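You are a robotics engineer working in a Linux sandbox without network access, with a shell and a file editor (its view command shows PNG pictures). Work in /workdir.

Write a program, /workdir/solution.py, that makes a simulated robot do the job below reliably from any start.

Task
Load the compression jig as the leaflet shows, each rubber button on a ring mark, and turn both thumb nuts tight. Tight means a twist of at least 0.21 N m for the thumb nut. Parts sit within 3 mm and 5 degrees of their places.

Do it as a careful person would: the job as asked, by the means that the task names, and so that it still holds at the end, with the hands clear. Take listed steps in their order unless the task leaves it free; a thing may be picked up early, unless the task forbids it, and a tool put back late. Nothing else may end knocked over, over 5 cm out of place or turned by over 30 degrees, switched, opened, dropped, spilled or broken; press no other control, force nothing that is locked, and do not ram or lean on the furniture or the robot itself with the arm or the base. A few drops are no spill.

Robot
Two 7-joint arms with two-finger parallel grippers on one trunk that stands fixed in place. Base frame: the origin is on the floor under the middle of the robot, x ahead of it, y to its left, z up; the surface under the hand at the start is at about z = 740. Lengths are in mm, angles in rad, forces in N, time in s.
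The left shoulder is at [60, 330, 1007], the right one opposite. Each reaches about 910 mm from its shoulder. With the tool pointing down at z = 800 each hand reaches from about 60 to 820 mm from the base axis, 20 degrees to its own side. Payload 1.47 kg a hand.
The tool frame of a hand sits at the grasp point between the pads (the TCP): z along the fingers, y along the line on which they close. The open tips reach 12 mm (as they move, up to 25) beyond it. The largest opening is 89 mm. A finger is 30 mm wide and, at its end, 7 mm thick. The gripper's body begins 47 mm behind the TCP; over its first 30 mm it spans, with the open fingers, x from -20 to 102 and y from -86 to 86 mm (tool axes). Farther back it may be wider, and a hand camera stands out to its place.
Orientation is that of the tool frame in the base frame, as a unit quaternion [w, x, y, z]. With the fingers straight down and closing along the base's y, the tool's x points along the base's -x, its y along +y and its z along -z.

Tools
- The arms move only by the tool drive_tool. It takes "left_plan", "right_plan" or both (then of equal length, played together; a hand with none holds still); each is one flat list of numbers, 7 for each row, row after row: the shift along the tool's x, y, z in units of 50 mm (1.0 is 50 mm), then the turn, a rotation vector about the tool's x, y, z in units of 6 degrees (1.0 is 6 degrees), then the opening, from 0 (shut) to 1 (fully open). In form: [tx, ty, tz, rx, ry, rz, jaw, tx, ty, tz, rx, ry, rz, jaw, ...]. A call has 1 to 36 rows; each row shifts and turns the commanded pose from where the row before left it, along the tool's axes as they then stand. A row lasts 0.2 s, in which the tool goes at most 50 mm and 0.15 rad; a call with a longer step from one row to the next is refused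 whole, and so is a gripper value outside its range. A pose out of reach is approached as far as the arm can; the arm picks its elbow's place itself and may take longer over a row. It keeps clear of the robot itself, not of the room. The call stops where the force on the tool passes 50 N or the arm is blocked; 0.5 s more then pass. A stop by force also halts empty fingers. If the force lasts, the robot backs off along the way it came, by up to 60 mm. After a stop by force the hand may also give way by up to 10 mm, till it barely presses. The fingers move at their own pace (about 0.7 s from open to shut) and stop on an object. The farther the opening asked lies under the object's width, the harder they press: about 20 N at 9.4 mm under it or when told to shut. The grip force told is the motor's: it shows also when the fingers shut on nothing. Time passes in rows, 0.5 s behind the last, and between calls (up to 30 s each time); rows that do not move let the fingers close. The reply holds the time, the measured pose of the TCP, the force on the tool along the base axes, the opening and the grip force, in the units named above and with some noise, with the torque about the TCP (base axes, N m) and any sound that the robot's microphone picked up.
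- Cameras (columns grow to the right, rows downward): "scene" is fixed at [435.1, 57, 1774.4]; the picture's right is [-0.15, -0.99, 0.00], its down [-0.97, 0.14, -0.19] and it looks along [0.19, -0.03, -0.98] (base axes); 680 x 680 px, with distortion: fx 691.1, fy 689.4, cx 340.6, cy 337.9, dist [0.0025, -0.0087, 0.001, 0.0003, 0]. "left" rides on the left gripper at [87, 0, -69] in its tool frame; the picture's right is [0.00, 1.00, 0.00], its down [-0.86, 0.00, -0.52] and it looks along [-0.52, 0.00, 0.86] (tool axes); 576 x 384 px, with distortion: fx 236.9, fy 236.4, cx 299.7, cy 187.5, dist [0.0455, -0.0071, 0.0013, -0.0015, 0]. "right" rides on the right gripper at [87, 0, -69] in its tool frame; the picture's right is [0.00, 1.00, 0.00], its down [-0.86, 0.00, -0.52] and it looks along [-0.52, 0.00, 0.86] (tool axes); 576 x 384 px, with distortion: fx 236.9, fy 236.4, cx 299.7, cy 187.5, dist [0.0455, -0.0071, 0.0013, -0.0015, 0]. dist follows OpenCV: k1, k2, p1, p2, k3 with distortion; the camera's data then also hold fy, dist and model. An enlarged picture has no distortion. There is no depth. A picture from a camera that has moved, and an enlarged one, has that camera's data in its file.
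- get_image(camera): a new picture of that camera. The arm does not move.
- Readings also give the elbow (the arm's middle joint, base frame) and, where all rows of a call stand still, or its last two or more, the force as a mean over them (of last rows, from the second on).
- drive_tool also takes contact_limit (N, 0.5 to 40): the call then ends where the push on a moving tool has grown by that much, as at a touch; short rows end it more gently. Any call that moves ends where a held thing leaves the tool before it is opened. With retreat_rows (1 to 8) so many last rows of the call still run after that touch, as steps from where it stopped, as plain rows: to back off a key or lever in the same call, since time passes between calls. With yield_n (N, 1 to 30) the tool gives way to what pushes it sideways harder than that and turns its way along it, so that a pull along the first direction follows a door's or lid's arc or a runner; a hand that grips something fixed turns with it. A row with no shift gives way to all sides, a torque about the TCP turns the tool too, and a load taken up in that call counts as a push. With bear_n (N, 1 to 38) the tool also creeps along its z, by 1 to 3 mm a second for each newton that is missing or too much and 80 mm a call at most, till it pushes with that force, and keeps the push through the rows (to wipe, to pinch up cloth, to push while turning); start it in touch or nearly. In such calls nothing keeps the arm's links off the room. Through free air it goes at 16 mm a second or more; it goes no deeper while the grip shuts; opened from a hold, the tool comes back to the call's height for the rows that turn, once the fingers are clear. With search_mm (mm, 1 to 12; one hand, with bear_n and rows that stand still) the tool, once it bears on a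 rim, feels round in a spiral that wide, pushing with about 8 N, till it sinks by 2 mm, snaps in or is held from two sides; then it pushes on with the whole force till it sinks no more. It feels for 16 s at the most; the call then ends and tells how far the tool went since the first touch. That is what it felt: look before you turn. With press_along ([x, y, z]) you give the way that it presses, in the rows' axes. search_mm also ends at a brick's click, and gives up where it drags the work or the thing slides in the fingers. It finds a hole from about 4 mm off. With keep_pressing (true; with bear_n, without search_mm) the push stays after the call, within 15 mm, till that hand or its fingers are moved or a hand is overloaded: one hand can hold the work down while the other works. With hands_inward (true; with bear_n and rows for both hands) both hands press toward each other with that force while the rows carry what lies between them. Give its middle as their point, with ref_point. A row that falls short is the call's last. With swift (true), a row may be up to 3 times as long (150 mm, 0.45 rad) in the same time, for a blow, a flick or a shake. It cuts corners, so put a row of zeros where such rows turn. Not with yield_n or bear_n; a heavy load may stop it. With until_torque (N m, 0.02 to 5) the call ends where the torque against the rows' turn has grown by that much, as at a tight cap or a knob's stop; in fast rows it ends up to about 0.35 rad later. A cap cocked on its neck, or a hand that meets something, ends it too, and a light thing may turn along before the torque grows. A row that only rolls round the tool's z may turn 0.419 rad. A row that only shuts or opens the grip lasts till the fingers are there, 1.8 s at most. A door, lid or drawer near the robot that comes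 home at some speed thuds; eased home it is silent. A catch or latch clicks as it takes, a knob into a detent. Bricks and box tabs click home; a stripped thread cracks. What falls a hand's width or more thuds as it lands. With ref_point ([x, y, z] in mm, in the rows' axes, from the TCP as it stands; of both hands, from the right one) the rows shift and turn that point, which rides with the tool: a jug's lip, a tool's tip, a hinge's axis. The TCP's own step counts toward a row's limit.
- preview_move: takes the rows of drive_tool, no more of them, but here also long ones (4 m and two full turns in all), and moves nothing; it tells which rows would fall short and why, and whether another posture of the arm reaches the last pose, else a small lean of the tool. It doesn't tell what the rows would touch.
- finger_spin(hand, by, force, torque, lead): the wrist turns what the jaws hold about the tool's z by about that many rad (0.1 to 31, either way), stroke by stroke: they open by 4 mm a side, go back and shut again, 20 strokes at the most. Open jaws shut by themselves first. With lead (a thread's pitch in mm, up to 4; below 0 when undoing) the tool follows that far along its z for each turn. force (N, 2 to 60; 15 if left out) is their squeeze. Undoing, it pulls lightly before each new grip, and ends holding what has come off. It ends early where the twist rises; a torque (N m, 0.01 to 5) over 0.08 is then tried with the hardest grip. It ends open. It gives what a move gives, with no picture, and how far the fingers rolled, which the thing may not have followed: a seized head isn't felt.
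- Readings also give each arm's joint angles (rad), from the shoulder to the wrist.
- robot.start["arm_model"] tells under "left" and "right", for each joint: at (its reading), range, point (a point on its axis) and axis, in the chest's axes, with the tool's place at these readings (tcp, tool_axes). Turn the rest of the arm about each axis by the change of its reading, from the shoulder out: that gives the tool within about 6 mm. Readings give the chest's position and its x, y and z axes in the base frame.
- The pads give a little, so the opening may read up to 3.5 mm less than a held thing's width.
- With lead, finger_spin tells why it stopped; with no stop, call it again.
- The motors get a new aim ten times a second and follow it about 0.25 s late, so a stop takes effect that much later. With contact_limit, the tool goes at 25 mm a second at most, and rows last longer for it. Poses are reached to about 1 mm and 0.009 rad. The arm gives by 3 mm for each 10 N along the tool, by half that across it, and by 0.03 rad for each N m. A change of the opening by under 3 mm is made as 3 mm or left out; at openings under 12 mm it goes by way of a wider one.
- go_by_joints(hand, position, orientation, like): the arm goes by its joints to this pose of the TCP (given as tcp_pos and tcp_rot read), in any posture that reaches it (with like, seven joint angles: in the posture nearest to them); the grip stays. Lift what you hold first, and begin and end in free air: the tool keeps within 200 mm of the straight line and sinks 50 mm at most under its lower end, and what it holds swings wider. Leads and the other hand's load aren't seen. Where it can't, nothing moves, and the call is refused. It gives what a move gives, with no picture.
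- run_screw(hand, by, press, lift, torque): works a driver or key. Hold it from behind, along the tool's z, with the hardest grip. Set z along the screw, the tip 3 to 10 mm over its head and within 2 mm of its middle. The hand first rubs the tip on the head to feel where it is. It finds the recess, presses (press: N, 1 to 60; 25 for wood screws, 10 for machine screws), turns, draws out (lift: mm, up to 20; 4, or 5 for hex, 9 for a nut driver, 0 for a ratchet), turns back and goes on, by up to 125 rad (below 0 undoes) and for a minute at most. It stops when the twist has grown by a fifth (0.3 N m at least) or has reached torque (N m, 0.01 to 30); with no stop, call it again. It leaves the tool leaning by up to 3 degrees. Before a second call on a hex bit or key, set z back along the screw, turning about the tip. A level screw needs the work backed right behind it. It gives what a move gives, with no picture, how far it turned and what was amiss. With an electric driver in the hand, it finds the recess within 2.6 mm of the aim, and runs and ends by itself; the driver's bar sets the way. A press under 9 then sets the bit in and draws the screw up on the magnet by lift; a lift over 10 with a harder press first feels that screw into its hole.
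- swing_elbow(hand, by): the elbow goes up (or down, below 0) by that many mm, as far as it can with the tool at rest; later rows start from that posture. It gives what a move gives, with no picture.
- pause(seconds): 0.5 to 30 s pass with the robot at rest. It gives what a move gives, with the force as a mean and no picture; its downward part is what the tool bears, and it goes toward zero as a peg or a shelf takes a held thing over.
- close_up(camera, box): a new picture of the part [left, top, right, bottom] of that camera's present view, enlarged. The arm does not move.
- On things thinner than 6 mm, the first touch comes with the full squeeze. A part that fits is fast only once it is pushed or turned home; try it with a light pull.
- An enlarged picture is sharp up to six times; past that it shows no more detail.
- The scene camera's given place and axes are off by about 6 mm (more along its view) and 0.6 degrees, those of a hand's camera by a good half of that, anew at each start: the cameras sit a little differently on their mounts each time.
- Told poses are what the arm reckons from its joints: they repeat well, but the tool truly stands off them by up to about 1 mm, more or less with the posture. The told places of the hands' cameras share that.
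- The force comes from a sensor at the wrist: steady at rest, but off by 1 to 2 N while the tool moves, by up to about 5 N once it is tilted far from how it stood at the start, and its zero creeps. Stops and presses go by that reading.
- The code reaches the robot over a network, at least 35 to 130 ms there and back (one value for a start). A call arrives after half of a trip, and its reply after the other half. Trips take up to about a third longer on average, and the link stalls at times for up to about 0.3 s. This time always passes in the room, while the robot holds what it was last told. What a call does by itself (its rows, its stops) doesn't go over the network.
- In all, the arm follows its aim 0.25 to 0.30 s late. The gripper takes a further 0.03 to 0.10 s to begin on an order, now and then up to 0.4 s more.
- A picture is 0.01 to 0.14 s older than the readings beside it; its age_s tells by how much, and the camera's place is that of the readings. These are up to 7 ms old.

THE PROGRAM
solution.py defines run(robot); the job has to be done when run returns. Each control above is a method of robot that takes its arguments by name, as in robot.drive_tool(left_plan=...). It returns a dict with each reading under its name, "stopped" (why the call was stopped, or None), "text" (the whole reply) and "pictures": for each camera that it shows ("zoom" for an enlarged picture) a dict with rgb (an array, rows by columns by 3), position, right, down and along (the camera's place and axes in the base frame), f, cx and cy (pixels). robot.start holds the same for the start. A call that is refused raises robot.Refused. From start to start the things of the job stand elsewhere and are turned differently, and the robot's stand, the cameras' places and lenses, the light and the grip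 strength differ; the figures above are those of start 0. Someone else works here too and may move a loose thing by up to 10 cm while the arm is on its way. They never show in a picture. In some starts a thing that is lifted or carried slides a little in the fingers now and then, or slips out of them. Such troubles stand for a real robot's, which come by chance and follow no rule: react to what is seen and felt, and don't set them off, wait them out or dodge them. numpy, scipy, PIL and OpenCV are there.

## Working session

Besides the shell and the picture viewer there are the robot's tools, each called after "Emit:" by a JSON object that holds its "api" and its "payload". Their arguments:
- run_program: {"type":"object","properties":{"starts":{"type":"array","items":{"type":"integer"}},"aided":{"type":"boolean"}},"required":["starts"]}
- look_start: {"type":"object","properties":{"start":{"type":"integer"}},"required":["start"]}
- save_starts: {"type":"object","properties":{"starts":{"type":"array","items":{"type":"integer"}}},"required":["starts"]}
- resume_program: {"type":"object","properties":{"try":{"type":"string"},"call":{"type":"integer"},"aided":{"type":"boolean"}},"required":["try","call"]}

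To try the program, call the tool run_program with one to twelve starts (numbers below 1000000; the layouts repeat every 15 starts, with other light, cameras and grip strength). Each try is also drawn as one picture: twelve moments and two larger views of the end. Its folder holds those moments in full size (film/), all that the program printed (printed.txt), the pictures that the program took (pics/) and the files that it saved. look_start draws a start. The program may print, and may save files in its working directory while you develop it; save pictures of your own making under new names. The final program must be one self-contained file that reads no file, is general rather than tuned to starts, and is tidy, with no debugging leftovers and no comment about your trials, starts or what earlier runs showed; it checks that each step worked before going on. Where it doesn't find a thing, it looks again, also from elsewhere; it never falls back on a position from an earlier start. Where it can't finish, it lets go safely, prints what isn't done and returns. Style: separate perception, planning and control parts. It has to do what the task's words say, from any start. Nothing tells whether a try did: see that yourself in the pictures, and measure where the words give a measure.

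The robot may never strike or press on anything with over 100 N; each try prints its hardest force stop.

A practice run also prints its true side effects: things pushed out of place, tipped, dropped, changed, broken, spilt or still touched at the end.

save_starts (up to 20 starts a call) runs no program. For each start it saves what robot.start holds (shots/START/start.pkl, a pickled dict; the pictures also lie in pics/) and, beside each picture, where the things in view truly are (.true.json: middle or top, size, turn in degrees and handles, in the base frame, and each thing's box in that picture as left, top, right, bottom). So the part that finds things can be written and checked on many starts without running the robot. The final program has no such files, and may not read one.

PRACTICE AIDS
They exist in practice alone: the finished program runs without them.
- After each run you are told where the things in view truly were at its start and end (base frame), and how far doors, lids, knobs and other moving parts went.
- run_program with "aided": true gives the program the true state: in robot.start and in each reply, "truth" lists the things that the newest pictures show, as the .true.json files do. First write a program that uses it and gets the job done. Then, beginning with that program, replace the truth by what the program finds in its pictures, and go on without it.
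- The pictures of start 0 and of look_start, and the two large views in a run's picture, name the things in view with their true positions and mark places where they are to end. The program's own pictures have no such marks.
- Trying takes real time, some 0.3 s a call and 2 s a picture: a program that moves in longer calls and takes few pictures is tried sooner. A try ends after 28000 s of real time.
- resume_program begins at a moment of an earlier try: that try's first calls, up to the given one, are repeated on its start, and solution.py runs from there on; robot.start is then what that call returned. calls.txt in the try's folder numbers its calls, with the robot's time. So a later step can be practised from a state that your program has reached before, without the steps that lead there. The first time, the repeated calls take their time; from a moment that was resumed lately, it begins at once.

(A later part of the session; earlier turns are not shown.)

```bash
cd /workdir; ls; wc -l src/*.py; cat mk.sh; ls dev; ls runs 2>/dev/null | tail -30
```

```text
__pycache__
dev
mk.sh
mont.py
pics
runs
shots
solution.py
src
src_025
start0
   178 src/a_head.py
   265 src/b_view.py
   341 src/c_fit.py
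   589 src/d_plan.py
   186 src/e_ctrl.py
   642 src/f_job.py
  2201 total
#!/bin/sh
cd /workdir; cat src/*.py dev/dbg.py "$@" > solution.py; python -m py_compile solution.py && python -m pyflakes solution.py 2>/dev/null | head
dbg.py
drops.py
e1.py
e10.py
e2.py
e3.py
e4.py
e5.py
e6.py
e7.py
e8.py
e9.py
ed.py
endb.py
endp.py
h1.py
lg.sh
lib.py
m1.py
m2.py
m3.py
m4.py
off.py
q1.py
q2.py
q3.py
res.py
rest.py
rs.py
show.py
slides.py
sp.py
t1.py
t10.py
t11.py
t2.py
t3.py
t4.py
t5.py
t6.py
t7.py
t8.py
t9.py
thr.py
tr.py
tum.py
vis0.py
x1.py
x2.py
x3.py
x4.py
x5.py
x6.py
x_state.py
022_start4029
022_start4031
022_start4032
022_start4034
023_start4024
023_start4029
024_start4028
025_start4005
025_start4011
025_start4022
025_start4023
025_start4024
025_start4029
025_start4031
025_start4034
026_start4029
027_start4029
028_start4029
029_start4022
029_start4034
030_start4011
030_start4022
030_start4024
030_start4029
030_start4031
030_start4034
031_start4024
032_start4029
033_start4034
034_start4011
```

View /workdir/pics/a.png

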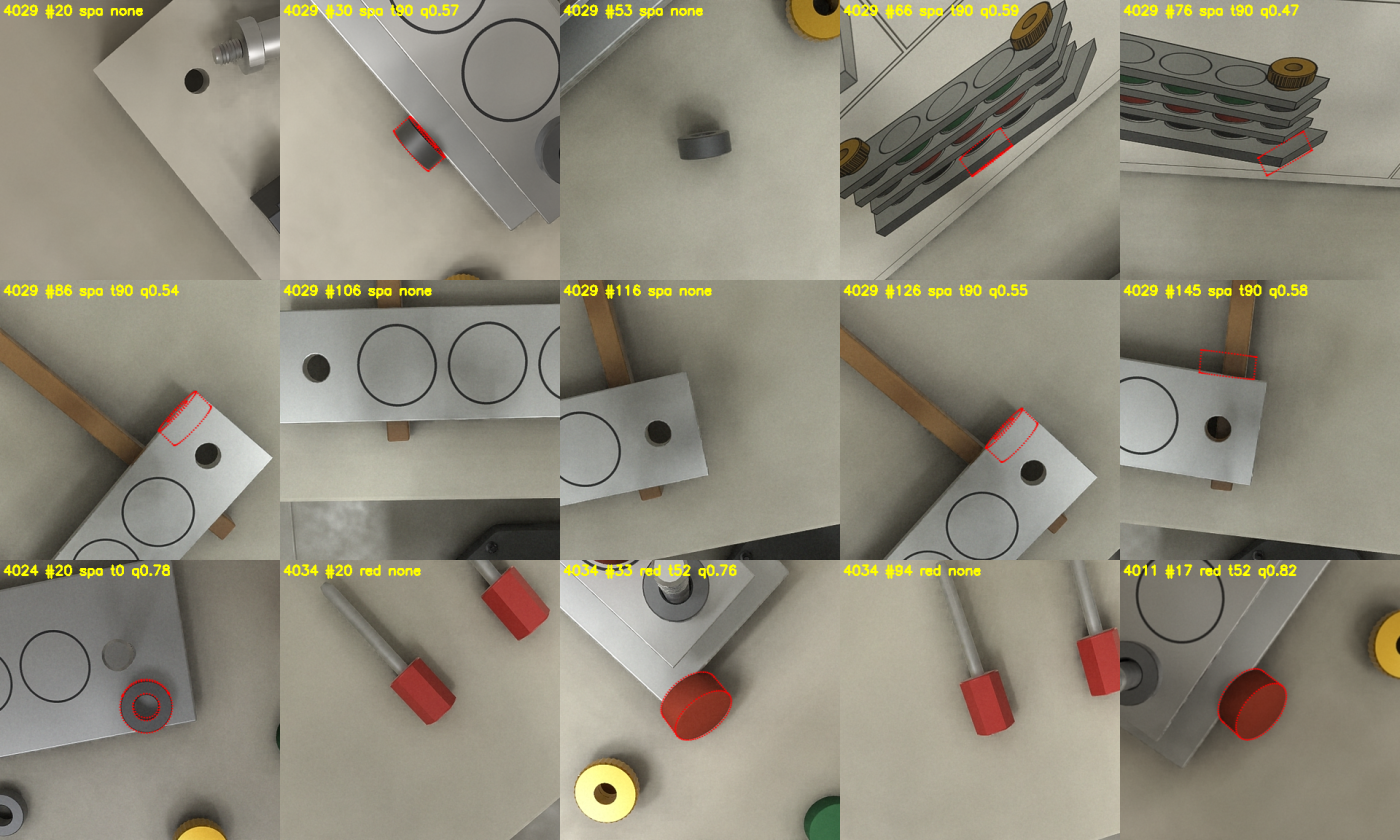

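```bash
cd /workdir; cat src/a_head.py src/b_view.py
```

```text
"""Load the compression jig as its leaflet shows and tighten both thumb nuts.

The file has four parts: perception (pictures to poses), planning (poses to
postures and paths), control (postures to robot calls) and the job itself.
Lengths are in mm and forces in N; headings and leans are in degrees.
"""
from contextlib import suppress
from copy import copy
from dataclasses import dataclass, field, replace
from itertools import product

import cv2
import numpy as np
from scipy import ndimage
from scipy.optimize import least_squares
from scipy.spatial.transform import Rotation

# ---------------------------------------------------------------------------
# The kit and the robot
# ---------------------------------------------------------------------------

LAYERS = ("black", "red", "green")      # the leaflet's order, from the base up
TABLE = 740.0
UP = np.array([0.0, 0.0, 1.0])


@dataclass(frozen=True)
class Shape:
    """Size of a round part; face and bore are the radii of its flat top."""
    radius: float
    height: float
    face: float
    bore: float = 0.0


BUTTON = Shape(14.5, 12.5, 14.3)
SHAPES = {"black": BUTTON, "red": BUTTON, "green": BUTTON,
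          "spacer": Shape(12.0, 9.4, 11.4, 6.2),
          "nut": Shape(15.0, 17.0, 14.2, 5.25)}
KNURL, COLLAR_RADIUS = 10.5, 8.9         # the height of a nut's knurl; under it is the collar
KIT = {"black": 3, "red": 3, "green": 3, "spacer": 6, "nut": 2, "plate": 3}

BASE_SIZE = (200.0, 76.0, 16.0)
PLATE_SIZE = (180.0, 46.0, 8.0)
LAYER_HEIGHT = BUTTON.height + PLATE_SIZE[2]
RACK_HEIGHT = 14.0
MARK_RADIUS = 16.2
MARKS = (-38.0, 0.0, 38.0)              # along the base or a plate
STUDS = (-72.0, 72.0)
STUD_RADIUS = 5.0
STUD_LENGTH = 73.5                      # above the base's top
PLATE_BORE = 6.0
SLIDE = 8.0                             # how far a part may slide down in the jaws unnoticed


def height_of(kind):
    return PLATE_SIZE[2] if kind == "plate" else SHAPES[kind].height


def width_of(kind):
    return PLATE_SIZE[1] if kind == "plate" else 2 * SHAPES[kind].radius


def drums_of(kind):
    """A round part as cylinders: each one's radius, and how deep its two ends lie under the top."""
    shape = SHAPES[kind]
    if kind == "nut":
        return [(shape.radius, 0.0, KNURL), (COLLAR_RADIUS, KNURL, shape.height)]
    return [(shape.radius, 0.0, shape.height)]


def tip_length(opening):
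    """How far the fingers reach beyond the TCP; they swing on links."""
    return 25.1 - 56.0 + np.sqrt(56.0 ** 2 - ((opening - 17.0) / 2) ** 2)


def unit(degrees):
    """Level unit vector with this bearing."""
    angle = np.radians(degrees)
    return np.array([np.cos(angle), np.sin(angle), 0.0])


def bearing(vector):
    return float(np.degrees(np.arctan2(vector[1], vector[0])))


def wrap(degrees, period=360.0):
    return (degrees + period / 2) % period - period / 2


def apart(a, b):
    """Level distance between two points."""
    return float(np.hypot(a[0] - b[0], a[1] - b[1]))


def at_height(point, z):
    return np.array([point[0], point[1], z], float)


def turn(vector):
    return Rotation.from_rotvec(vector).as_matrix()


def turn_vector(matrix):
    return Rotation.from_matrix(matrix).as_rotvec()


@dataclass(frozen=True, eq=False)
class Pose:
    """A place and the axes (as columns) of a frame."""
    p: np.ndarray
    R: np.ndarray = field(default_factory=lambda: np.eye(3))

    @staticmethod
    def level(point, yaw=0.0):
        return Pose(np.array(point, float), turn(UP * np.radians(yaw)))

    @property
    def yaw(self):
        return bearing(self.R[:, 0])

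    @property
    def tilt(self):
        return float(np.degrees(np.arccos(np.clip(self.R[2, 2], -1, 1))))

    def __matmul__(self, other):
        return Pose(self.p + self.R @ other.p, self.R @ other.R)

    def inverse(self):
        return Pose(-self.R.T @ self.p, self.R.T)

    def shifted(self, shift):
        return Pose(self.p + shift, self.R)

    def turned(self, degrees):
        return Pose(self.p, turn(UP * np.radians(degrees)) @ self.R)

    def to_world(self, points):
        return self.p + np.asarray(points, float) @ self.R.T

    def to_local(self, points):
        return (np.asarray(points, float) - self.p) @ self.R

    def along(self, distance, above=0.0):
        return self.to_world([distance, 0.0, above])


@dataclass(eq=False)
class Thing:
    """A part as it was last seen; its pose is the middle of its top face. A mere hint of one has no score."""
    kind: str
    pose: Pose
    score: float = 1.0

    @property
    def p(self):
        return self.pose.p

    @property
    def floor(self):
        return self.p[2] - height_of(self.kind)

    @property
    def middle(self):
        return self.p - self.pose.R[:, 2] * height_of(self.kind) / 2

    @property
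    def on_edge(self):
        return 25 < self.pose.tilt < 155

    def upright(self, floor):
        """The part as it would stand on a floor, where it is now."""
        return Thing(self.kind, Pose(at_height(self.middle, floor + height_of(self.kind))), self.score)

    def among(self, things, distance):
        return any(other.kind == self.kind and apart(other.p, self.p) < distance for other in things)


# ---------------------------------------------------------------------------
# Perception
# ---------------------------------------------------------------------------

class View:
    """A picture and its camera, corrected by the error of the camera's mount."""

    def __init__(self, picture, mount=np.zeros(6)):
        self.rgb = picture["rgb"].astype(np.float32)
        left, _, right = np.linalg.svd(np.array([picture[k] for k in ("right", "down", "along")], float).T)
        self.told = Pose(np.array(picture["position"], float), left @ right)
        self.focal = np.array([picture["f"], picture.get("fy", picture["f"])], float)
        self.centre = np.array([picture["cx"], picture["cy"]], float) - 0.5
        self.dist = np.array(picture.get("dist", np.zeros(5)), float)
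        self.mount = mount
        self.stand_at(self.told)

    def stand_at(self, told):
        self.told, self.camera = told, told @ Pose(self.mount[:3], turn(self.mount[3:]))
        return self

    def project(self, points):
        local = self.camera.to_local(points)
        depth = np.maximum(local[..., 2], 1e-3)
        x, y = np.clip(local[..., 0] / depth, -2, 2), np.clip(local[..., 1] / depth, -2, 2)
        k1, k2, p1, p2, k3 = self.dist
        r2 = x * x + y * y
        gain = 1 + r2 * (k1 + r2 * (k2 + r2 * k3))
        bent = (x * gain + 2 * p1 * x * y + p2 * (r2 + 2 * x * x),
                y * gain + 2 * p2 * x * y + p1 * (r2 + 2 * y * y))
        return np.stack(bent, -1) * self.focal + self.centre

    def sample(self, points):
        """Colours at a two-dimensional array of points; NaN where they are not in sight."""
        pixels = self.project(points).astype(np.float32)
        return cv2.remap(self.rgb, pixels[..., 0], pixels[..., 1], cv2.INTER_LINEAR,
                         borderValue=(np.nan,) * 3)

    def hide(self, solids):
        """Blank what these convex solids, given by their corners, cover."""
        mask = np.zeros(self.rgb.shape[:2], np.uint8)
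        for corners in solids:
            cv2.fillConvexPoly(mask, cv2.convexHull(np.round(self.project(corners)).astype(np.int32)), 1)
        self.rgb[mask > 0] = np.nan

    def lift(self, point, z):
        """The point at height z on the line of sight through a point."""
        ray = point - self.camera.p
        return self.camera.p + ray * (z - self.camera.p[2]) / ray[2]

    def pixel_size(self, point):
        return float(self.camera.to_local(point)[2] / self.focal[0])


class Mosaic(View):
    """Several enlarged pictures from one place, read as one."""

    def __init__(self, pictures, mount):
        super().__init__(pictures[0], mount)
        self.others = [View(picture, mount) for picture in pictures[1:]]

    def sample(self, points):
        colours = super().sample(points)
        for other in self.others:
            colours = np.where(np.isnan(colours), other.sample(points), colours)
        return colours


class Grid:
    """A level raster; rows run along x and columns along y."""

    def __init__(self, middle, half, step=1.0):
        self.middle, self.half, self.step = middle, half, step
        counts = np.round(np.broadcast_to(half, 2) / step).astype(int)
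        self.corner = np.array(middle[:2], float) - counts * step
        self.shape = tuple(2 * counts + 1)

    def points(self, z):
        x, y = (self.corner[k] + self.step * np.arange(self.shape[k]) for k in (0, 1))
        return np.stack(np.broadcast_arrays(x[:, None], y[None, :], z), -1)

    def point(self, cell, z):
        return at_height(self.corner + self.step * np.array(cell), z)

    def read(self, image, points):
        cells = np.round((np.asarray(points)[..., :2] - self.corner) / self.step).astype(int)
        cells = np.clip(cells, 0, np.array(self.shape) - 1)
        return image[cells[..., 0], cells[..., 1]]

    def offsets(self, radius):
        n = int(np.ceil(radius / self.step))
        return np.mgrid[-n:n + 1, -n:n + 1] * self.step

    def band_mean(self, image, inner, outer):
        """For each cell, the mean of the image over a band round it."""
        distance = np.hypot(*self.offsets(outer))
        kernel = ((distance >= inner) & (distance <= outer)).astype(np.float32)
        return cv2.filter2D(image.astype(np.float32), -1, kernel / kernel.sum())

    def circle_score(self, edges, radius):
        """For each cell, how well the edges run along a circle round it (1 at best)."""
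        dx, dy = self.offsets(radius + 2 * self.step)
        band = np.exp(-0.5 * ((np.hypot(dx, dy) - radius) / (0.6 * self.step)) ** 2)
        kernel = band / band.sum() * np.exp(2j * np.arctan2(dy, dx))
        return sum(cv2.filter2D(part(edges).astype(np.float32), -1, part(kernel).astype(np.float32))
                   for part in (np.real, np.imag))

    def peaks(self, score, least, spacing):
        """Cells where the score has a local peak, the best first."""
        size = 2 * int(spacing / self.step) + 1
        cells = np.argwhere((score >= least) & (score == ndimage.maximum_filter(score, size)))
        kept = []
        for cell in sorted(map(tuple, cells), key=lambda c: -score[c]):
            if all(apart(cell, other) * self.step > spacing for other in kept):
                kept.append(cell)
        return kept


def tone(rgb):
    """Brightness on a scale where a step's size does not depend on the exposure."""
    return np.log(np.maximum(rgb, 0) + 12.0)


def slopes(image, sigma):
    return [ndimage.gaussian_filter(image, (sigma, sigma, 0), order=order, truncate=2.5)
            for order in ((1, 0, 0), (0, 1, 0))]


def edge_field(rgb, sigma=0.8, faint=0.02):
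    """Edge directions as complex numbers of twice their angle, of length near 1 on any clear edge."""
    gx, gy = slopes(tone(rgb), sigma)
    doubled = ((gx + 1j * gy) ** 2).mean(-1)
    return np.nan_to_num(doubled) / np.nan_to_num((gx ** 2 + gy ** 2).mean(-1) + faint ** 2, nan=1.0)


def line_field(rgb, sigma=1.0, faint=0.01):
    """The same for thin dark lines."""
    grey = tone(rgb).mean(-1) - tone(np.nanmedian(rgb))
    xx, xy, yy = (ndimage.gaussian_filter(grey, sigma, order=order, truncate=3)
                  for order in ((2, 0), (1, 1), (0, 2)))
    doubled = np.nan_to_num(xx - yy + 2j * xy)
    return doubled / (abs(doubled) + faint) * (xx + yy > 0)


def bench_colour(view, middle, half=170.0):
    """The prevailing colour of the bench round a place."""
    colours = view.sample(Grid(middle, half, 4.0).points(TABLE)).reshape(-1, 3)
    colours = colours[np.isfinite(colours[:, 0])]
    if len(colours) < 20:
        return np.full(3, 128.0)
    grey = colours.mean(1)
    return np.maximum(np.median(colours[grey >= np.percentile(grey, 40)], axis=0), 1.0)


def colour_masks(rgb, white):
    """Where the colour of each kind of round part shows, given the bench's colour."""
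    r, g, b = np.moveaxis(np.nan_to_num(rgb / white, nan=1.0), -1, 0)
    green = (g > 1.3 * r) & (g > 1.08 * b)
    red = (r > 1.75 * g) & (b > 0.55 * g)
    brass = (b < 0.78 * g) & (r > 0.92 * g) & (r < 1.75 * g) & (r - b > 0.11)
    black = (np.maximum(np.maximum(r, g), b) < 0.40) & (np.ptp([r, g, b], axis=0) < 0.11) & ~(green | red)
    steel = (r + g + b > 0.5) & (r + g + b < 2.0) & (np.ptp([r, g, b], axis=0) < 0.16) & ~(green | red | brass)
    glare = (np.nan_to_num(rgb[..., 0]) > 246) | (r > 1.25) & (b < 0.97 * g)
    return {"black": black, "red": red, "green": green, "nut": brass | glare & ~red, "spacer": steel}


def find_kind(view, grid, kind, floor, white, strictness=1.0):
    """Round parts of one kind that stand at the height floor, the clearest first."""
    shape = SHAPES[kind]
    top = floor + shape.height
    rgb = view.sample(grid.points(top))
    edges = edge_field(rgb)
    rim = np.maximum(grid.circle_score(edges, shape.radius - 0.3), 0)
    if kind == "spacer":
        score, least = np.sqrt(rim * np.maximum(grid.circle_score(edges, shape.bore), 0)), 0.6
    else:
        filled = grid.band_mean(colour_masks(rgb, white)[kind], shape.bore and shape.bore + 3, shape.radius - 1)
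        score, least = filled ** 3 * np.sqrt(rim), 0.73
    return [Thing(kind, Pose(grid.point(cell, top)), float(score[cell]))
            for cell in grid.peaks(score, least * strictness, 18)]


def find_round_parts(view, grid, floor, white, strictness=1.0):
    """Buttons, nuts and spacers that stand at the height floor."""
    found = []
    for kind in sorted(SHAPES, key=lambda kind: kind == "spacer"):
        found += [thing for thing in find_kind(view, grid, kind, floor, white, strictness)
                  if all(apart(thing.p, other.p) > 18 for other in found)]
    return found


def find_hints(view, grid, floor, white, known):
    """Small patches in the colours of the round parts, beside the known ones: perhaps parts that have tumbled."""
    points = grid.points(floor + 14)
    unknown = np.ones(grid.shape, bool)
    for part, z in product(known, (floor, floor + 14)):
        unknown &= np.linalg.norm(points - view.lift(at_height(part.p, z), floor + 14), axis=-1) > 20
    longest = 42 * np.linalg.norm(points - view.camera.p, axis=-1) / (view.camera.p[2] - floor)
    hints = []
    for kind, mask in colour_masks(view.sample(points), white).items():
        labels = ndimage.label(ndimage.binary_opening(mask & unknown, iterations=int(3 / grid.step)))[0]
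        for label, box in enumerate(ndimage.find_objects(labels), 1):
            cells = np.argwhere(labels[box] == label) + [side.start for side in box]
            if len(cells) * grid.step ** 2 > 120 and np.ptp(cells, axis=0).max() * grid.step < longest[box].max():
                hints.append(Thing(kind, Pose(grid.point(cells.mean(0), floor + height_of(kind))), 0.0))
    return hints


def find_marked_bars(view, grid, z):
    """The base and the plates, by their rows of three ring marks at about the height z."""
    rgb = view.sample(grid.points(z))
    rings = grid.circle_score(line_field(rgb), MARK_RADIUS)
    holes = ndimage.maximum_filter(grid.circle_score(edge_field(rgb), PLATE_BORE), 5)
    marks = [grid.point(cell, z) for cell in grid.peaks(rings, 0.2, 15)]
    rows = []
    for i, first in enumerate(marks):
        for last in marks[:i]:
            pose = Pose.level((first + last) / 2, bearing(last - first) % 180)
            if abs(apart(first, last) - 2 * MARKS[2]) < 4:
                score = min(grid.read(rings, pose.along(mark)) for mark in MARKS)
                bored = min(grid.read(holes, pose.along(stud)) for stud in STUDS)
                rows.append(Thing("plate" if bored > 0.45 else "base", pose, float(score)))
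    found = []
    for row in sorted(rows, key=lambda thing: -thing.score):
        if row.score > 0.2 and all(apart(row.p, other.p) > 44 for other in found):
            found.append(row)
    return found


def bare_bench(rgb, white):
    """The bench's free surface: the largest smooth patch of its colour."""
    gx, gy = slopes(tone(rgb), 1.2)
    relative = cv2.blur(np.nan_to_num(rgb), (5, 5)) / white
    grey = relative.mean(-1)
    plain = (np.hypot(gx.mean(-1), gy.mean(-1)) < 0.022) & (np.ptp(relative, axis=-1) < 0.09 * grey)
    labels, count = ndimage.label(ndimage.binary_opening(plain & (grey > 0.6) & (grey < 1.25), iterations=3))
    sizes = np.bincount(labels.ravel(), minlength=2)[1:]
    return labels == 1 + sizes.argmax()


@dataclass
class Survey:
    """What one look at the bench shows."""
    grid: Grid
    bare: np.ndarray
    things: list


def survey_bench(view, grid):
    """The base, the plates and the round parts on the bench, the clearest first."""
    rgb = view.sample(grid.points(TABLE))
    white = bench_colour(view, grid.middle, grid.half)
    bare = bare_bench(rgb, white)
    open_ground = grid.band_mean(bare, 22, 44)
    parts = [part for part in find_round_parts(view, grid, TABLE, white) if grid.read(open_ground, part.p) > 0.12]
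    hints = find_hints(view, grid, TABLE, white, parts)
    parts += sorted((hint for hint in hints if grid.read(open_ground, hint.p) > 0.25),
                    key=lambda hint: -grid.read(open_ground, hint.p))
    bars = find_marked_bars(view, grid, TABLE + RACK_HEIGHT + PLATE_SIZE[2] - 3)
    for bar in bars:
        z = TABLE + (BASE_SIZE[2] if bar.kind == "base" else RACK_HEIGHT + PLATE_SIZE[2])
        bar.pose = Pose(view.lift(bar.p, z), bar.pose.R)
    return Survey(grid, bare, sorted(parts + bars, key=lambda thing: -thing.score))
```

```bash
cd /workdir; cat src/c_fit.py
```

```text
@dataclass(frozen=True)
class Circle:
    """A circle on a part's top: a drawn "line", the "rim" of a face or a "bore" in it."""
    along: float
    radius: float
    look: str


MARK_CIRCLES = tuple(Circle(mark, MARK_RADIUS, "line") for mark in MARKS)
PLATE_CIRCLES = MARK_CIRCLES + tuple(Circle(stud, PLATE_BORE, "bore") for stud in STUDS)


def face_circles(kind):
    shape = SHAPES[kind]
    rim = (Circle(0.0, shape.face, "rim"),)
    return rim + (Circle(0.0, shape.bore, "bore"),) if shape.bore else rim


def arc(centre, radius, first=0.0, last=360.0, count=72):
    return np.asarray(centre, float) + radius * np.array([unit(a) for a in np.linspace(first, last, count)])


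def summit(before, top, after):
    """Where a peak lies between three samples of it, from the middle one."""
    return 0.5 * (before - after) / min(before - 2 * top + after, -1e-9)


def match_outline(view, middle, curves, reach, step, field_of=edge_field):
    """Slide curves (point lists round the level middle) to where the picture's edges follow them.

    Returns the middle's best place and the score there.
    """
    flat = [np.array([view.lift(point, middle[2]) for point in curve]) - middle for curve in curves]
    size = max(abs(curve[:, :2]).max() for curve in flat) + 4 * step
    half = int(np.ceil(size / step))
    kernel = np.zeros((2 * half + 1,) * 2, complex)
    for curve in flat:
        tangents = np.gradient(curve[:, 0] + 1j * curve[:, 1])
        cells = np.round(curve[:, :2] / step).astype(int) + half
        np.add.at(kernel, tuple(cells.T), -(tangents / abs(tangents)) ** 2 / sum(map(len, flat)))
    grid = Grid(middle, (half + int(reach / step)) * step, step)
    edges = field_of(view.sample(grid.points(middle[2])))
    score = sum(cv2.matchTemplate(part(edges).astype(np.float32), part(kernel).astype(np.float32), cv2.TM_CCORR)
                for part in (np.real, np.imag))
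    score = ndimage.gaussian_filter(score, 0.8)
    cell = np.unravel_index(score.argmax(), score.shape)
    around = np.pad(score, 1, mode="edge")[cell[0]:cell[0] + 3, cell[1]:cell[1] + 3]
    between = [summit(*around[:, 1]), summit(*around[1])]
    return grid.point(np.add(cell, between) + half, middle[2]), float(score[cell])


def trace_circle(view, pose, circle, span, count=60):
    """Lines of sight (camera axes) to a circle's points, and the share of it that is in sight."""
    pixel = view.pixel_size(pose.along(circle.along))
    step = pixel / 2
    offsets = np.arange(-span - 3 * pixel, span + 3 * pixel, step)
    offsets = offsets[::-1] if circle.look == "bore" else offsets
    spokes = arc(np.zeros(3), 1.0, 0, 360, 3 * count + 1)[:-1]
    points = pose.to_world([circle.along, 0, 0] + spokes[:, None] * (circle.radius + offsets)[:, None])
    profile = tone(view.sample(points)).reshape(count, 3, -1, 3).mean(1)
    if circle.look == "line":
        width = max(0.3, 0.8 * pixel) / step
        grey = profile.mean(-1) - profile.mean(-1)[:, len(offsets) // 2, None]
        response = ndimage.gaussian_filter1d(grey, width, axis=1, order=2, truncate=3) * width ** 2
    else:
        response = np.linalg.norm(ndimage.gaussian_filter1d(profile, 2.0, axis=1, order=1, truncate=3), axis=-1)
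    inside = abs(offsets) <= span
    seen = np.isfinite(response[:, inside]).all(1)
    if not seen.any():
        return np.zeros((0, 3)), 0.0
    noise = np.percentile(abs(response[seen][:, inside]), 20)
    rays = []
    for spoke in np.flatnonzero(seen):
        line = np.nan_to_num(response[spoke])
        least = max(0.025, 0.9 * line[inside].max()) if circle.look == "line" else \
            max(0.003, min(3.0 * noise, 0.9 * line[inside].max()), 0.15 * line[inside].max())
        tops = np.flatnonzero(inside[1:-1] & (line[1:-1] > least) & (line[1:-1] >= line[:-2]) & (line[1:-1] > line[2:]))
        if len(tops):
            part = summit(*line[tops[0]:tops[0] + 3])
            row = points[3 * spoke + 1, tops[0] + 1:tops[0] + 3]
            rays.append(view.camera.to_local(row[0] + part * (row[1] - row[0])))
    return np.reshape(rays, (-1, 3)), float(seen.mean())


def circle_misses(camera, pose, circle, rays):
    """How far outside the circle each line of sight meets its plane."""
    eye = pose.to_local(camera.p)
    rays = rays @ camera.R.T @ pose.R
    hits = eye - rays * (eye[2] / rays[:, 2:])
    return np.hypot(hits[:, 0] - circle.along, hits[:, 1]) - circle.radius


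def fit_circles(view, guess, circles, freedom, spans=(1.5, 0.7)):
    """Refine a pose by its circles; freedom is the spread along its x, y, z and of the turns about them.

    Returns the pose and the share of the circles' length that agrees with it.
    """
    spread = np.concatenate([freedom[:3], np.radians(freedom[3:])])
    scale = max(0.08, 0.3 * view.pixel_size(guess.p))

    def posed(x):
        change = x * spread
        return guess @ Pose(change[:3], turn(change[3:]))

    def misses(x):
        return np.concatenate([circle_misses(view.camera, posed(x), circle, rays) for circle, rays in traced])

    def cost(x):
        scaled = misses(x) / scale
        return np.concatenate([0.5 * np.sign(scaled) * np.sqrt(np.log1p(scaled ** 2)), x])

    x = np.zeros(6)
    for span in spans:
        traced = [(circle, trace_circle(view, posed(x), circle, max(span, 5 * scale))[0]) for circle in circles]
        if sum(len(rays) for _, rays in traced) < 12:
            return guess, 0.0
        x = least_squares(cost, x, diff_step=1e-4, max_nfev=40).x
    return posed(x), float((abs(misses(x)) < 2.5 * scale).sum() / (60 * len(circles)))


def locate_marks(view, guess, reach, turns=(0.0,), freedom=(3, 3, 3, 0, 0, 3), circles=MARK_CIRCLES):
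    """The pose of the base's or a plate's top from its ring marks, sought round a guess."""
    step = max(0.35, 0.8 * view.pixel_size(guess.p))
    tries = []
    for angle in turns:
        pose = guess.turned(angle)
        curves = [pose.to_world(arc([circle.along, 0, 0], circle.radius, count=120))
                  for circle in circles if circle.look == "line"]
        middle, score = match_outline(view, pose.p, curves, reach, step, line_field)
        tries.append((score, Pose(middle, pose.R)))
    best = max(tries, key=lambda entry: entry[0])[1]
    return fit_circles(view, best, circles, np.array(freedom, float), (2.2, 1.2, 0.7))


def locate_plate(view, guess):
    """The pose of a loose plate, which may lie higher or lower than guessed, or slant."""
    tries = []
    for height, pitch in ((guess.p[2] - TABLE, 0), (22, 0), (8, 0), (15, 5), (15, -5), (30, 0),
                          (26, 4), (26, -4), (20, 9), (20, -9)):
        pose = Pose(at_height(guess.p, TABLE + height), Pose.level(guess.p, guess.yaw).R @ turn([0, np.radians(pitch), 0]))
        tries.append(locate_marks(view, pose, 18, (-4, 0, 4), (3, 3, 2, 1, 2, 3), PLATE_CIRCLES))
        if tries[-1][1] > 0.6:
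            break
    return max(tries, key=lambda entry: entry[1])


def locate_stud(view, guess, shank, reach=2.5):
    """The middle of a stud's end, by its chamfer and by the sides of this length of its shank."""
    away = bearing(guess - view.camera.p)
    curves = [arc(guess, STUD_RADIUS - 1.04), arc(guess - UP, STUD_RADIUS - 0.04)]
    curves += [guess + STUD_RADIUS * unit(away + side) - UP * np.linspace(1, shank, 24)[:, None] for side in (-90, 90)]
    step = max(0.08, view.pixel_size(guess))
    return match_outline(view, guess, curves, reach, step, lambda rgb: edge_field(rgb, 1.0, 0.012))


def jig_outline(jig, level):
    """The base's edges, the ends of its top plate and the ends of its studs."""
    def edge(start, end):
        return jig.to_world(np.linspace(start, end, int(np.linalg.norm(np.subtract(end, start)) / 0.7)))

    x, y = BASE_SIZE[0] / 2 - 0.8, BASE_SIZE[1] / 2 - 0.3
    curves = [edge((-x, side * y, 0), (x, side * y, 0)) for side in (-1, 1)]
    x, y = (PLATE_SIZE[0] / 2, PLATE_SIZE[1] / 2) if level else (x, y)
    z = level * LAYER_HEIGHT
    curves += [edge((side * x, -y, z), (side * x, y, z)) for side in (-1, 1)]
    return curves + [arc(jig.along(stud, STUD_LENGTH - 0.5), STUD_RADIUS - 0.2, count=45) for stud in STUDS]


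def locate_jig(view, guess, level, reach=12.0, swing=5.0):
    """The base's pose, seen from above, and how clearly its outline shows. Stud ends or marks make it exact."""
    step = 1.5 * max(0.4, view.pixel_size(guess.p))
    tries = []
    for angle in np.arange(-swing, swing + 0.1):
        pose = guess.turned(angle)
        middle, score = match_outline(view, pose.p, jig_outline(pose, level), reach, step)
        tries.append((Pose(middle, pose.R), score))
    jig, score = max(tries, key=lambda entry: entry[1])
    (right, right_score), (left, left_score) = (locate_stud(view, jig.along(stud, STUD_LENGTH), 10, 5) for stud in STUDS)
    if min(right_score, left_score) > 0.3 and abs(apart(right, left) - 2 * STUDS[1]) < 3.0:
        return Pose.level(at_height((right + left) / 2, jig.p[2]), bearing(left - right)), score
    top, share = locate_marks(view, jig.shifted(UP * level * LAYER_HEIGHT), 9, (-2, 0, 2))
    return (Pose(at_height(top.p, jig.p[2]), top.R) if share > 0.6 else jig), score


def locate_round_part(view, kind, guess, reach, freedom):
    """The pose of a round part's top face, sought round a guess, and how clearly its outline shows."""
    shape = SHAPES[kind]
    away = bearing(guess.p - view.camera.p)
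    curves = [guess.to_world(arc(np.zeros(3), circle.radius)) for circle in face_circles(kind)]
    if not shape.bore:
        curves.append(arc(guess.p - guess.R[:, 2] * shape.height, shape.radius, away + 100, away + 260, 32))
    middle, score = match_outline(view, guess.p, curves, reach, max(0.25, 0.8 * view.pixel_size(guess.p)))
    return fit_circles(view, Pose(middle, guess.R), face_circles(kind), np.array(freedom, float))[0], score


def locate_upright(view, guess, white):
    """A round part that stands flat near a guess, or None, and the other parts round it."""
    others = [other for other in find_round_parts(view, Grid(guess.p, 75), guess.floor, white)
              if apart(other.p, guess.p) > 20]
    for found in find_kind(view, Grid(guess.p, 42, 0.6), guess.kind, guess.floor, white, 0.75):
        pose, score = locate_round_part(view, guess.kind, found.pose, 3, (2, 2, 0, 0, 0, 0))
        if apart(pose.p, guess.p) < 15 and score > 0.55:
            return Thing(guess.kind, pose, score), others
    return None, others


def rims_of(kind):
    return [arc(-UP * depth, radius, count=int(5 * radius)) for radius, *ends in drums_of(kind) for depth in ends]


def outline_of(thing, eye):
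    """The edges of a round part that show from the eye, however it lies."""
    shape, drums, eye = SHAPES[thing.kind], drums_of(thing.kind), thing.pose.to_local(eye)
    curves = rims_of(thing.kind)
    curves += [arc(-UP * depth, shape.bore, count=30) for depth in (0.0, shape.height) if shape.bore]
    for radius, upper, lower in drums:
        spread = np.degrees(np.arccos(min(radius / np.hypot(*eye[:2]), 1.0)))
        curves += [radius * unit(bearing(eye) + side * spread) - UP * np.arange(upper, lower, 1.2)[:, None]
                   for side in (-1, 1)]
    shown = []
    for curve in curves:
        sights = curve[:, None] + (eye - curve)[:, None] / np.linalg.norm(eye) * np.arange(1.0, 30.0)[:, None]
        across, depth = np.hypot(sights[..., 0], sights[..., 1]), -sights[..., 2]
        hidden = np.any([(across > shape.bore + 0.1) & (across < radius - 0.1) & (depth > upper) & (depth < lower)
                         for radius, upper, lower in drums], axis=(0, 2))
        runs = np.split(np.arange(len(curve)), np.flatnonzero(np.diff(hidden)) + 1)
        shown += [thing.pose.to_world(curve[run]) for run in runs if len(run) > 3 and not hidden[run[0]]]
    return shown


def resting(kind, ground, tilt, yaw):
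    """A round part that rests on a point of the ground, with its top tilted toward the yaw."""
    axes = turn(UP * np.radians(yaw)) @ turn([0.0, np.radians(tilt), 0.0])
    top = at_height(axes[:, 2] * height_of(kind) / 2, -(np.concatenate(rims_of(kind)) @ axes[2]).min())
    return Thing(kind, Pose(ground + top, axes))


def locate_resting(view, guess, reach, tilts=(50, 90)):
    """How a round part lies that may have tumbled: on either face, leaning or on its edge."""
    two_faced = guess.kind == "nut"
    ways = [(0, 0)] + [(180, 0)] * two_faced
    ways += [(tilt, yaw) for tilt in tilts for yaw in range(0, 360 if two_faced or tilt != 90 else 180, 12)]
    tries = []
    for tilt, yaw in ways:
        part = resting(guess.kind, at_height(guess.p, guess.floor), tilt, yaw)
        curves = outline_of(part, view.camera.p)
        top, score = match_outline(view, part.p, curves, reach, 0.45, lambda rgb: edge_field(rgb, 0.9, 0.03))
        length = sum(np.linalg.norm(np.diff(view.project(curve), axis=0), axis=1).sum() for curve in curves)
        tries.append(((score - 0.25) * length, Thing(guess.kind, Pose(top, part.pose.R), score)))
    return max(tries, key=lambda entry: entry[0])[1]


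def locate_tumbled(view, guess, white, known):
    """The same, by way of the patch of its colour that is nearest to the guess; None if it does not show."""
    hints = find_hints(view, Grid(guess.p, 70, 0.7), guess.floor, white, known)
    starts = sorted((hint for hint in hints if hint.among([guess], 40.0)), key=lambda hint: apart(hint.p, guess.p))
    if guess.kind == "spacer":          # its colour is also that of shadows and of the jig
        starts.append(guess)
    parts = [locate_resting(view, start, 14, (35, 52, 70, 90)) for start in starts[:3]]
    return max((part for part in parts if part.score > 0.42), key=lambda part: part.score, default=None)


def locate_held_part(view, load, ahead):
    """The same for a round part in the jaws. It may have slid down there, which looks like a shift ahead."""
    pose, score = locate_round_part(view, load.kind, load.pose, 8, (4, 4, 0, 0, 0, 0))
    ray = pose.p - view.camera.p
    sunk = ((pose.p - load.p) @ ahead) * ray[2] / (ray @ ahead)
    top = view.lift(pose.p, load.p[2] - (min(sunk, SLIDE) if sunk > 1.5 else 0.0))
    return Pose(top - 0.5 * ((top - load.p) @ ahead) * ahead, pose.R), score


def spacer_score(view, top):
    """How clearly a spacer shows that sits on a stud with its top's middle here."""
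    shape = SHAPES["spacer"]
    return match_outline(view, top, [arc(top, shape.radius - 0.2)], 3.0, 0.8 * view.pixel_size(top))[1]


def nut_shows(view, foot, white):
    """Whether a nut sits on the stud that comes out of the top plate here."""
    found = find_kind(view, Grid(foot, 40, 0.7), "nut", foot[2] + 4, white, 0.75)
    return any(apart(nut.p, foot) < 10 for nut in found)


def pad_edges(opening):
    """Two straight edges of each finger's pad in the tool's frame: one across its tip and one up its back."""
    tip, gap = tip_length(opening) - 1.75, opening / 2 - 0.5
    return [np.array([(x, side * gap, z) for x, z in ends]) for side in (-1, 1)
            for ends in (((5, tip), (-11, tip)), ((-13.65, tip - 6), (-13.65, tip - 34)))]


def trace_pad(view, edge, span):
    """Lines of sight (camera axes) to where the dark finger ends, along one edge of its pad."""
    points = np.linspace(*edge, 14)[:, None] - np.arange(-span, span, 0.15)[:, None] * [0, np.sign(edge[0, 1]), 0]
    rises = np.nan_to_num(ndimage.gaussian_filter1d(view.sample(points).mean(-1), 2.5, axis=1, order=1))
    tops = rises[:, 1:-1].argmax(1) + 1
    return view.camera.to_local([row[top] + summit(*rise[top - 1:top + 2]) * (row[1] - row[0])
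                                 for row, rise, top in zip(points, rises, tops)])


def edge_misses(camera, edge, rays):
    """How far each line of sight passes from a straight edge."""
    normals = np.cross(rays @ camera.R.T, edge[1] - edge[0])
    return normals @ (edge[0] - camera.p) / np.linalg.norm(normals, axis=1)


def calibrate_mount(sightings, opening):
    """The error of a hand camera's mount, from views of its own fingers and of the base's marks.

    Each sighting is (view, the tool's pose, the base's pose).
    Returns the error, the base's pose and the misfit.
    """
    marks = [(view, circle, trace_circle(view, base, circle, 1.0)[0])
             for view, _, base in sightings for circle in MARK_CIRCLES]
    first, tool, start = sightings[0]
    fingers = copy(first).stand_at(tool.inverse() @ first.told)
    fingers.rgb = np.max([view.rgb for view, _, _ in sightings], axis=0)    # only the fingers stay dark in all
    spread = np.array([5, 5, 6, 0.007, 0.007, 0.007, 50, 50, 0.7, 20])

    def unpack(x):
        x = x * spread
        return x[:6], Pose.level(at_height(start.p, TABLE + BASE_SIZE[2]) + x[6:9], start.yaw + x[9])

    def misses(x):
        mount, base = unpack(x)
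        lens = Pose(mount[:3], turn(mount[3:]))
        return (np.concatenate([circle_misses(view.told @ lens, base, circle, rays) for view, circle, rays in marks]),
                np.concatenate([edge_misses(fingers.told @ lens, edge, rays) for edge, rays in pads]))

    def cost(x):
        of_marks, of_pads = misses(x)
        softened = np.sign(of_pads) * np.sqrt(2 * np.hypot(1, of_pads / 0.15) - 2)
        return np.concatenate([0.25 * of_marks, 0.7 * softened, x])

    x = np.zeros(10)
    for span in (16.0, 5.0, 2.0):
        fingers.mount = unpack(x)[0]
        pads = [(edge, trace_pad(fingers.stand_at(fingers.told), edge, span)) for edge in pad_edges(opening)]
        x = least_squares(cost, x).x
    return (*unpack(x), max(float(np.median(abs(miss))) for miss in misses(x)))
```

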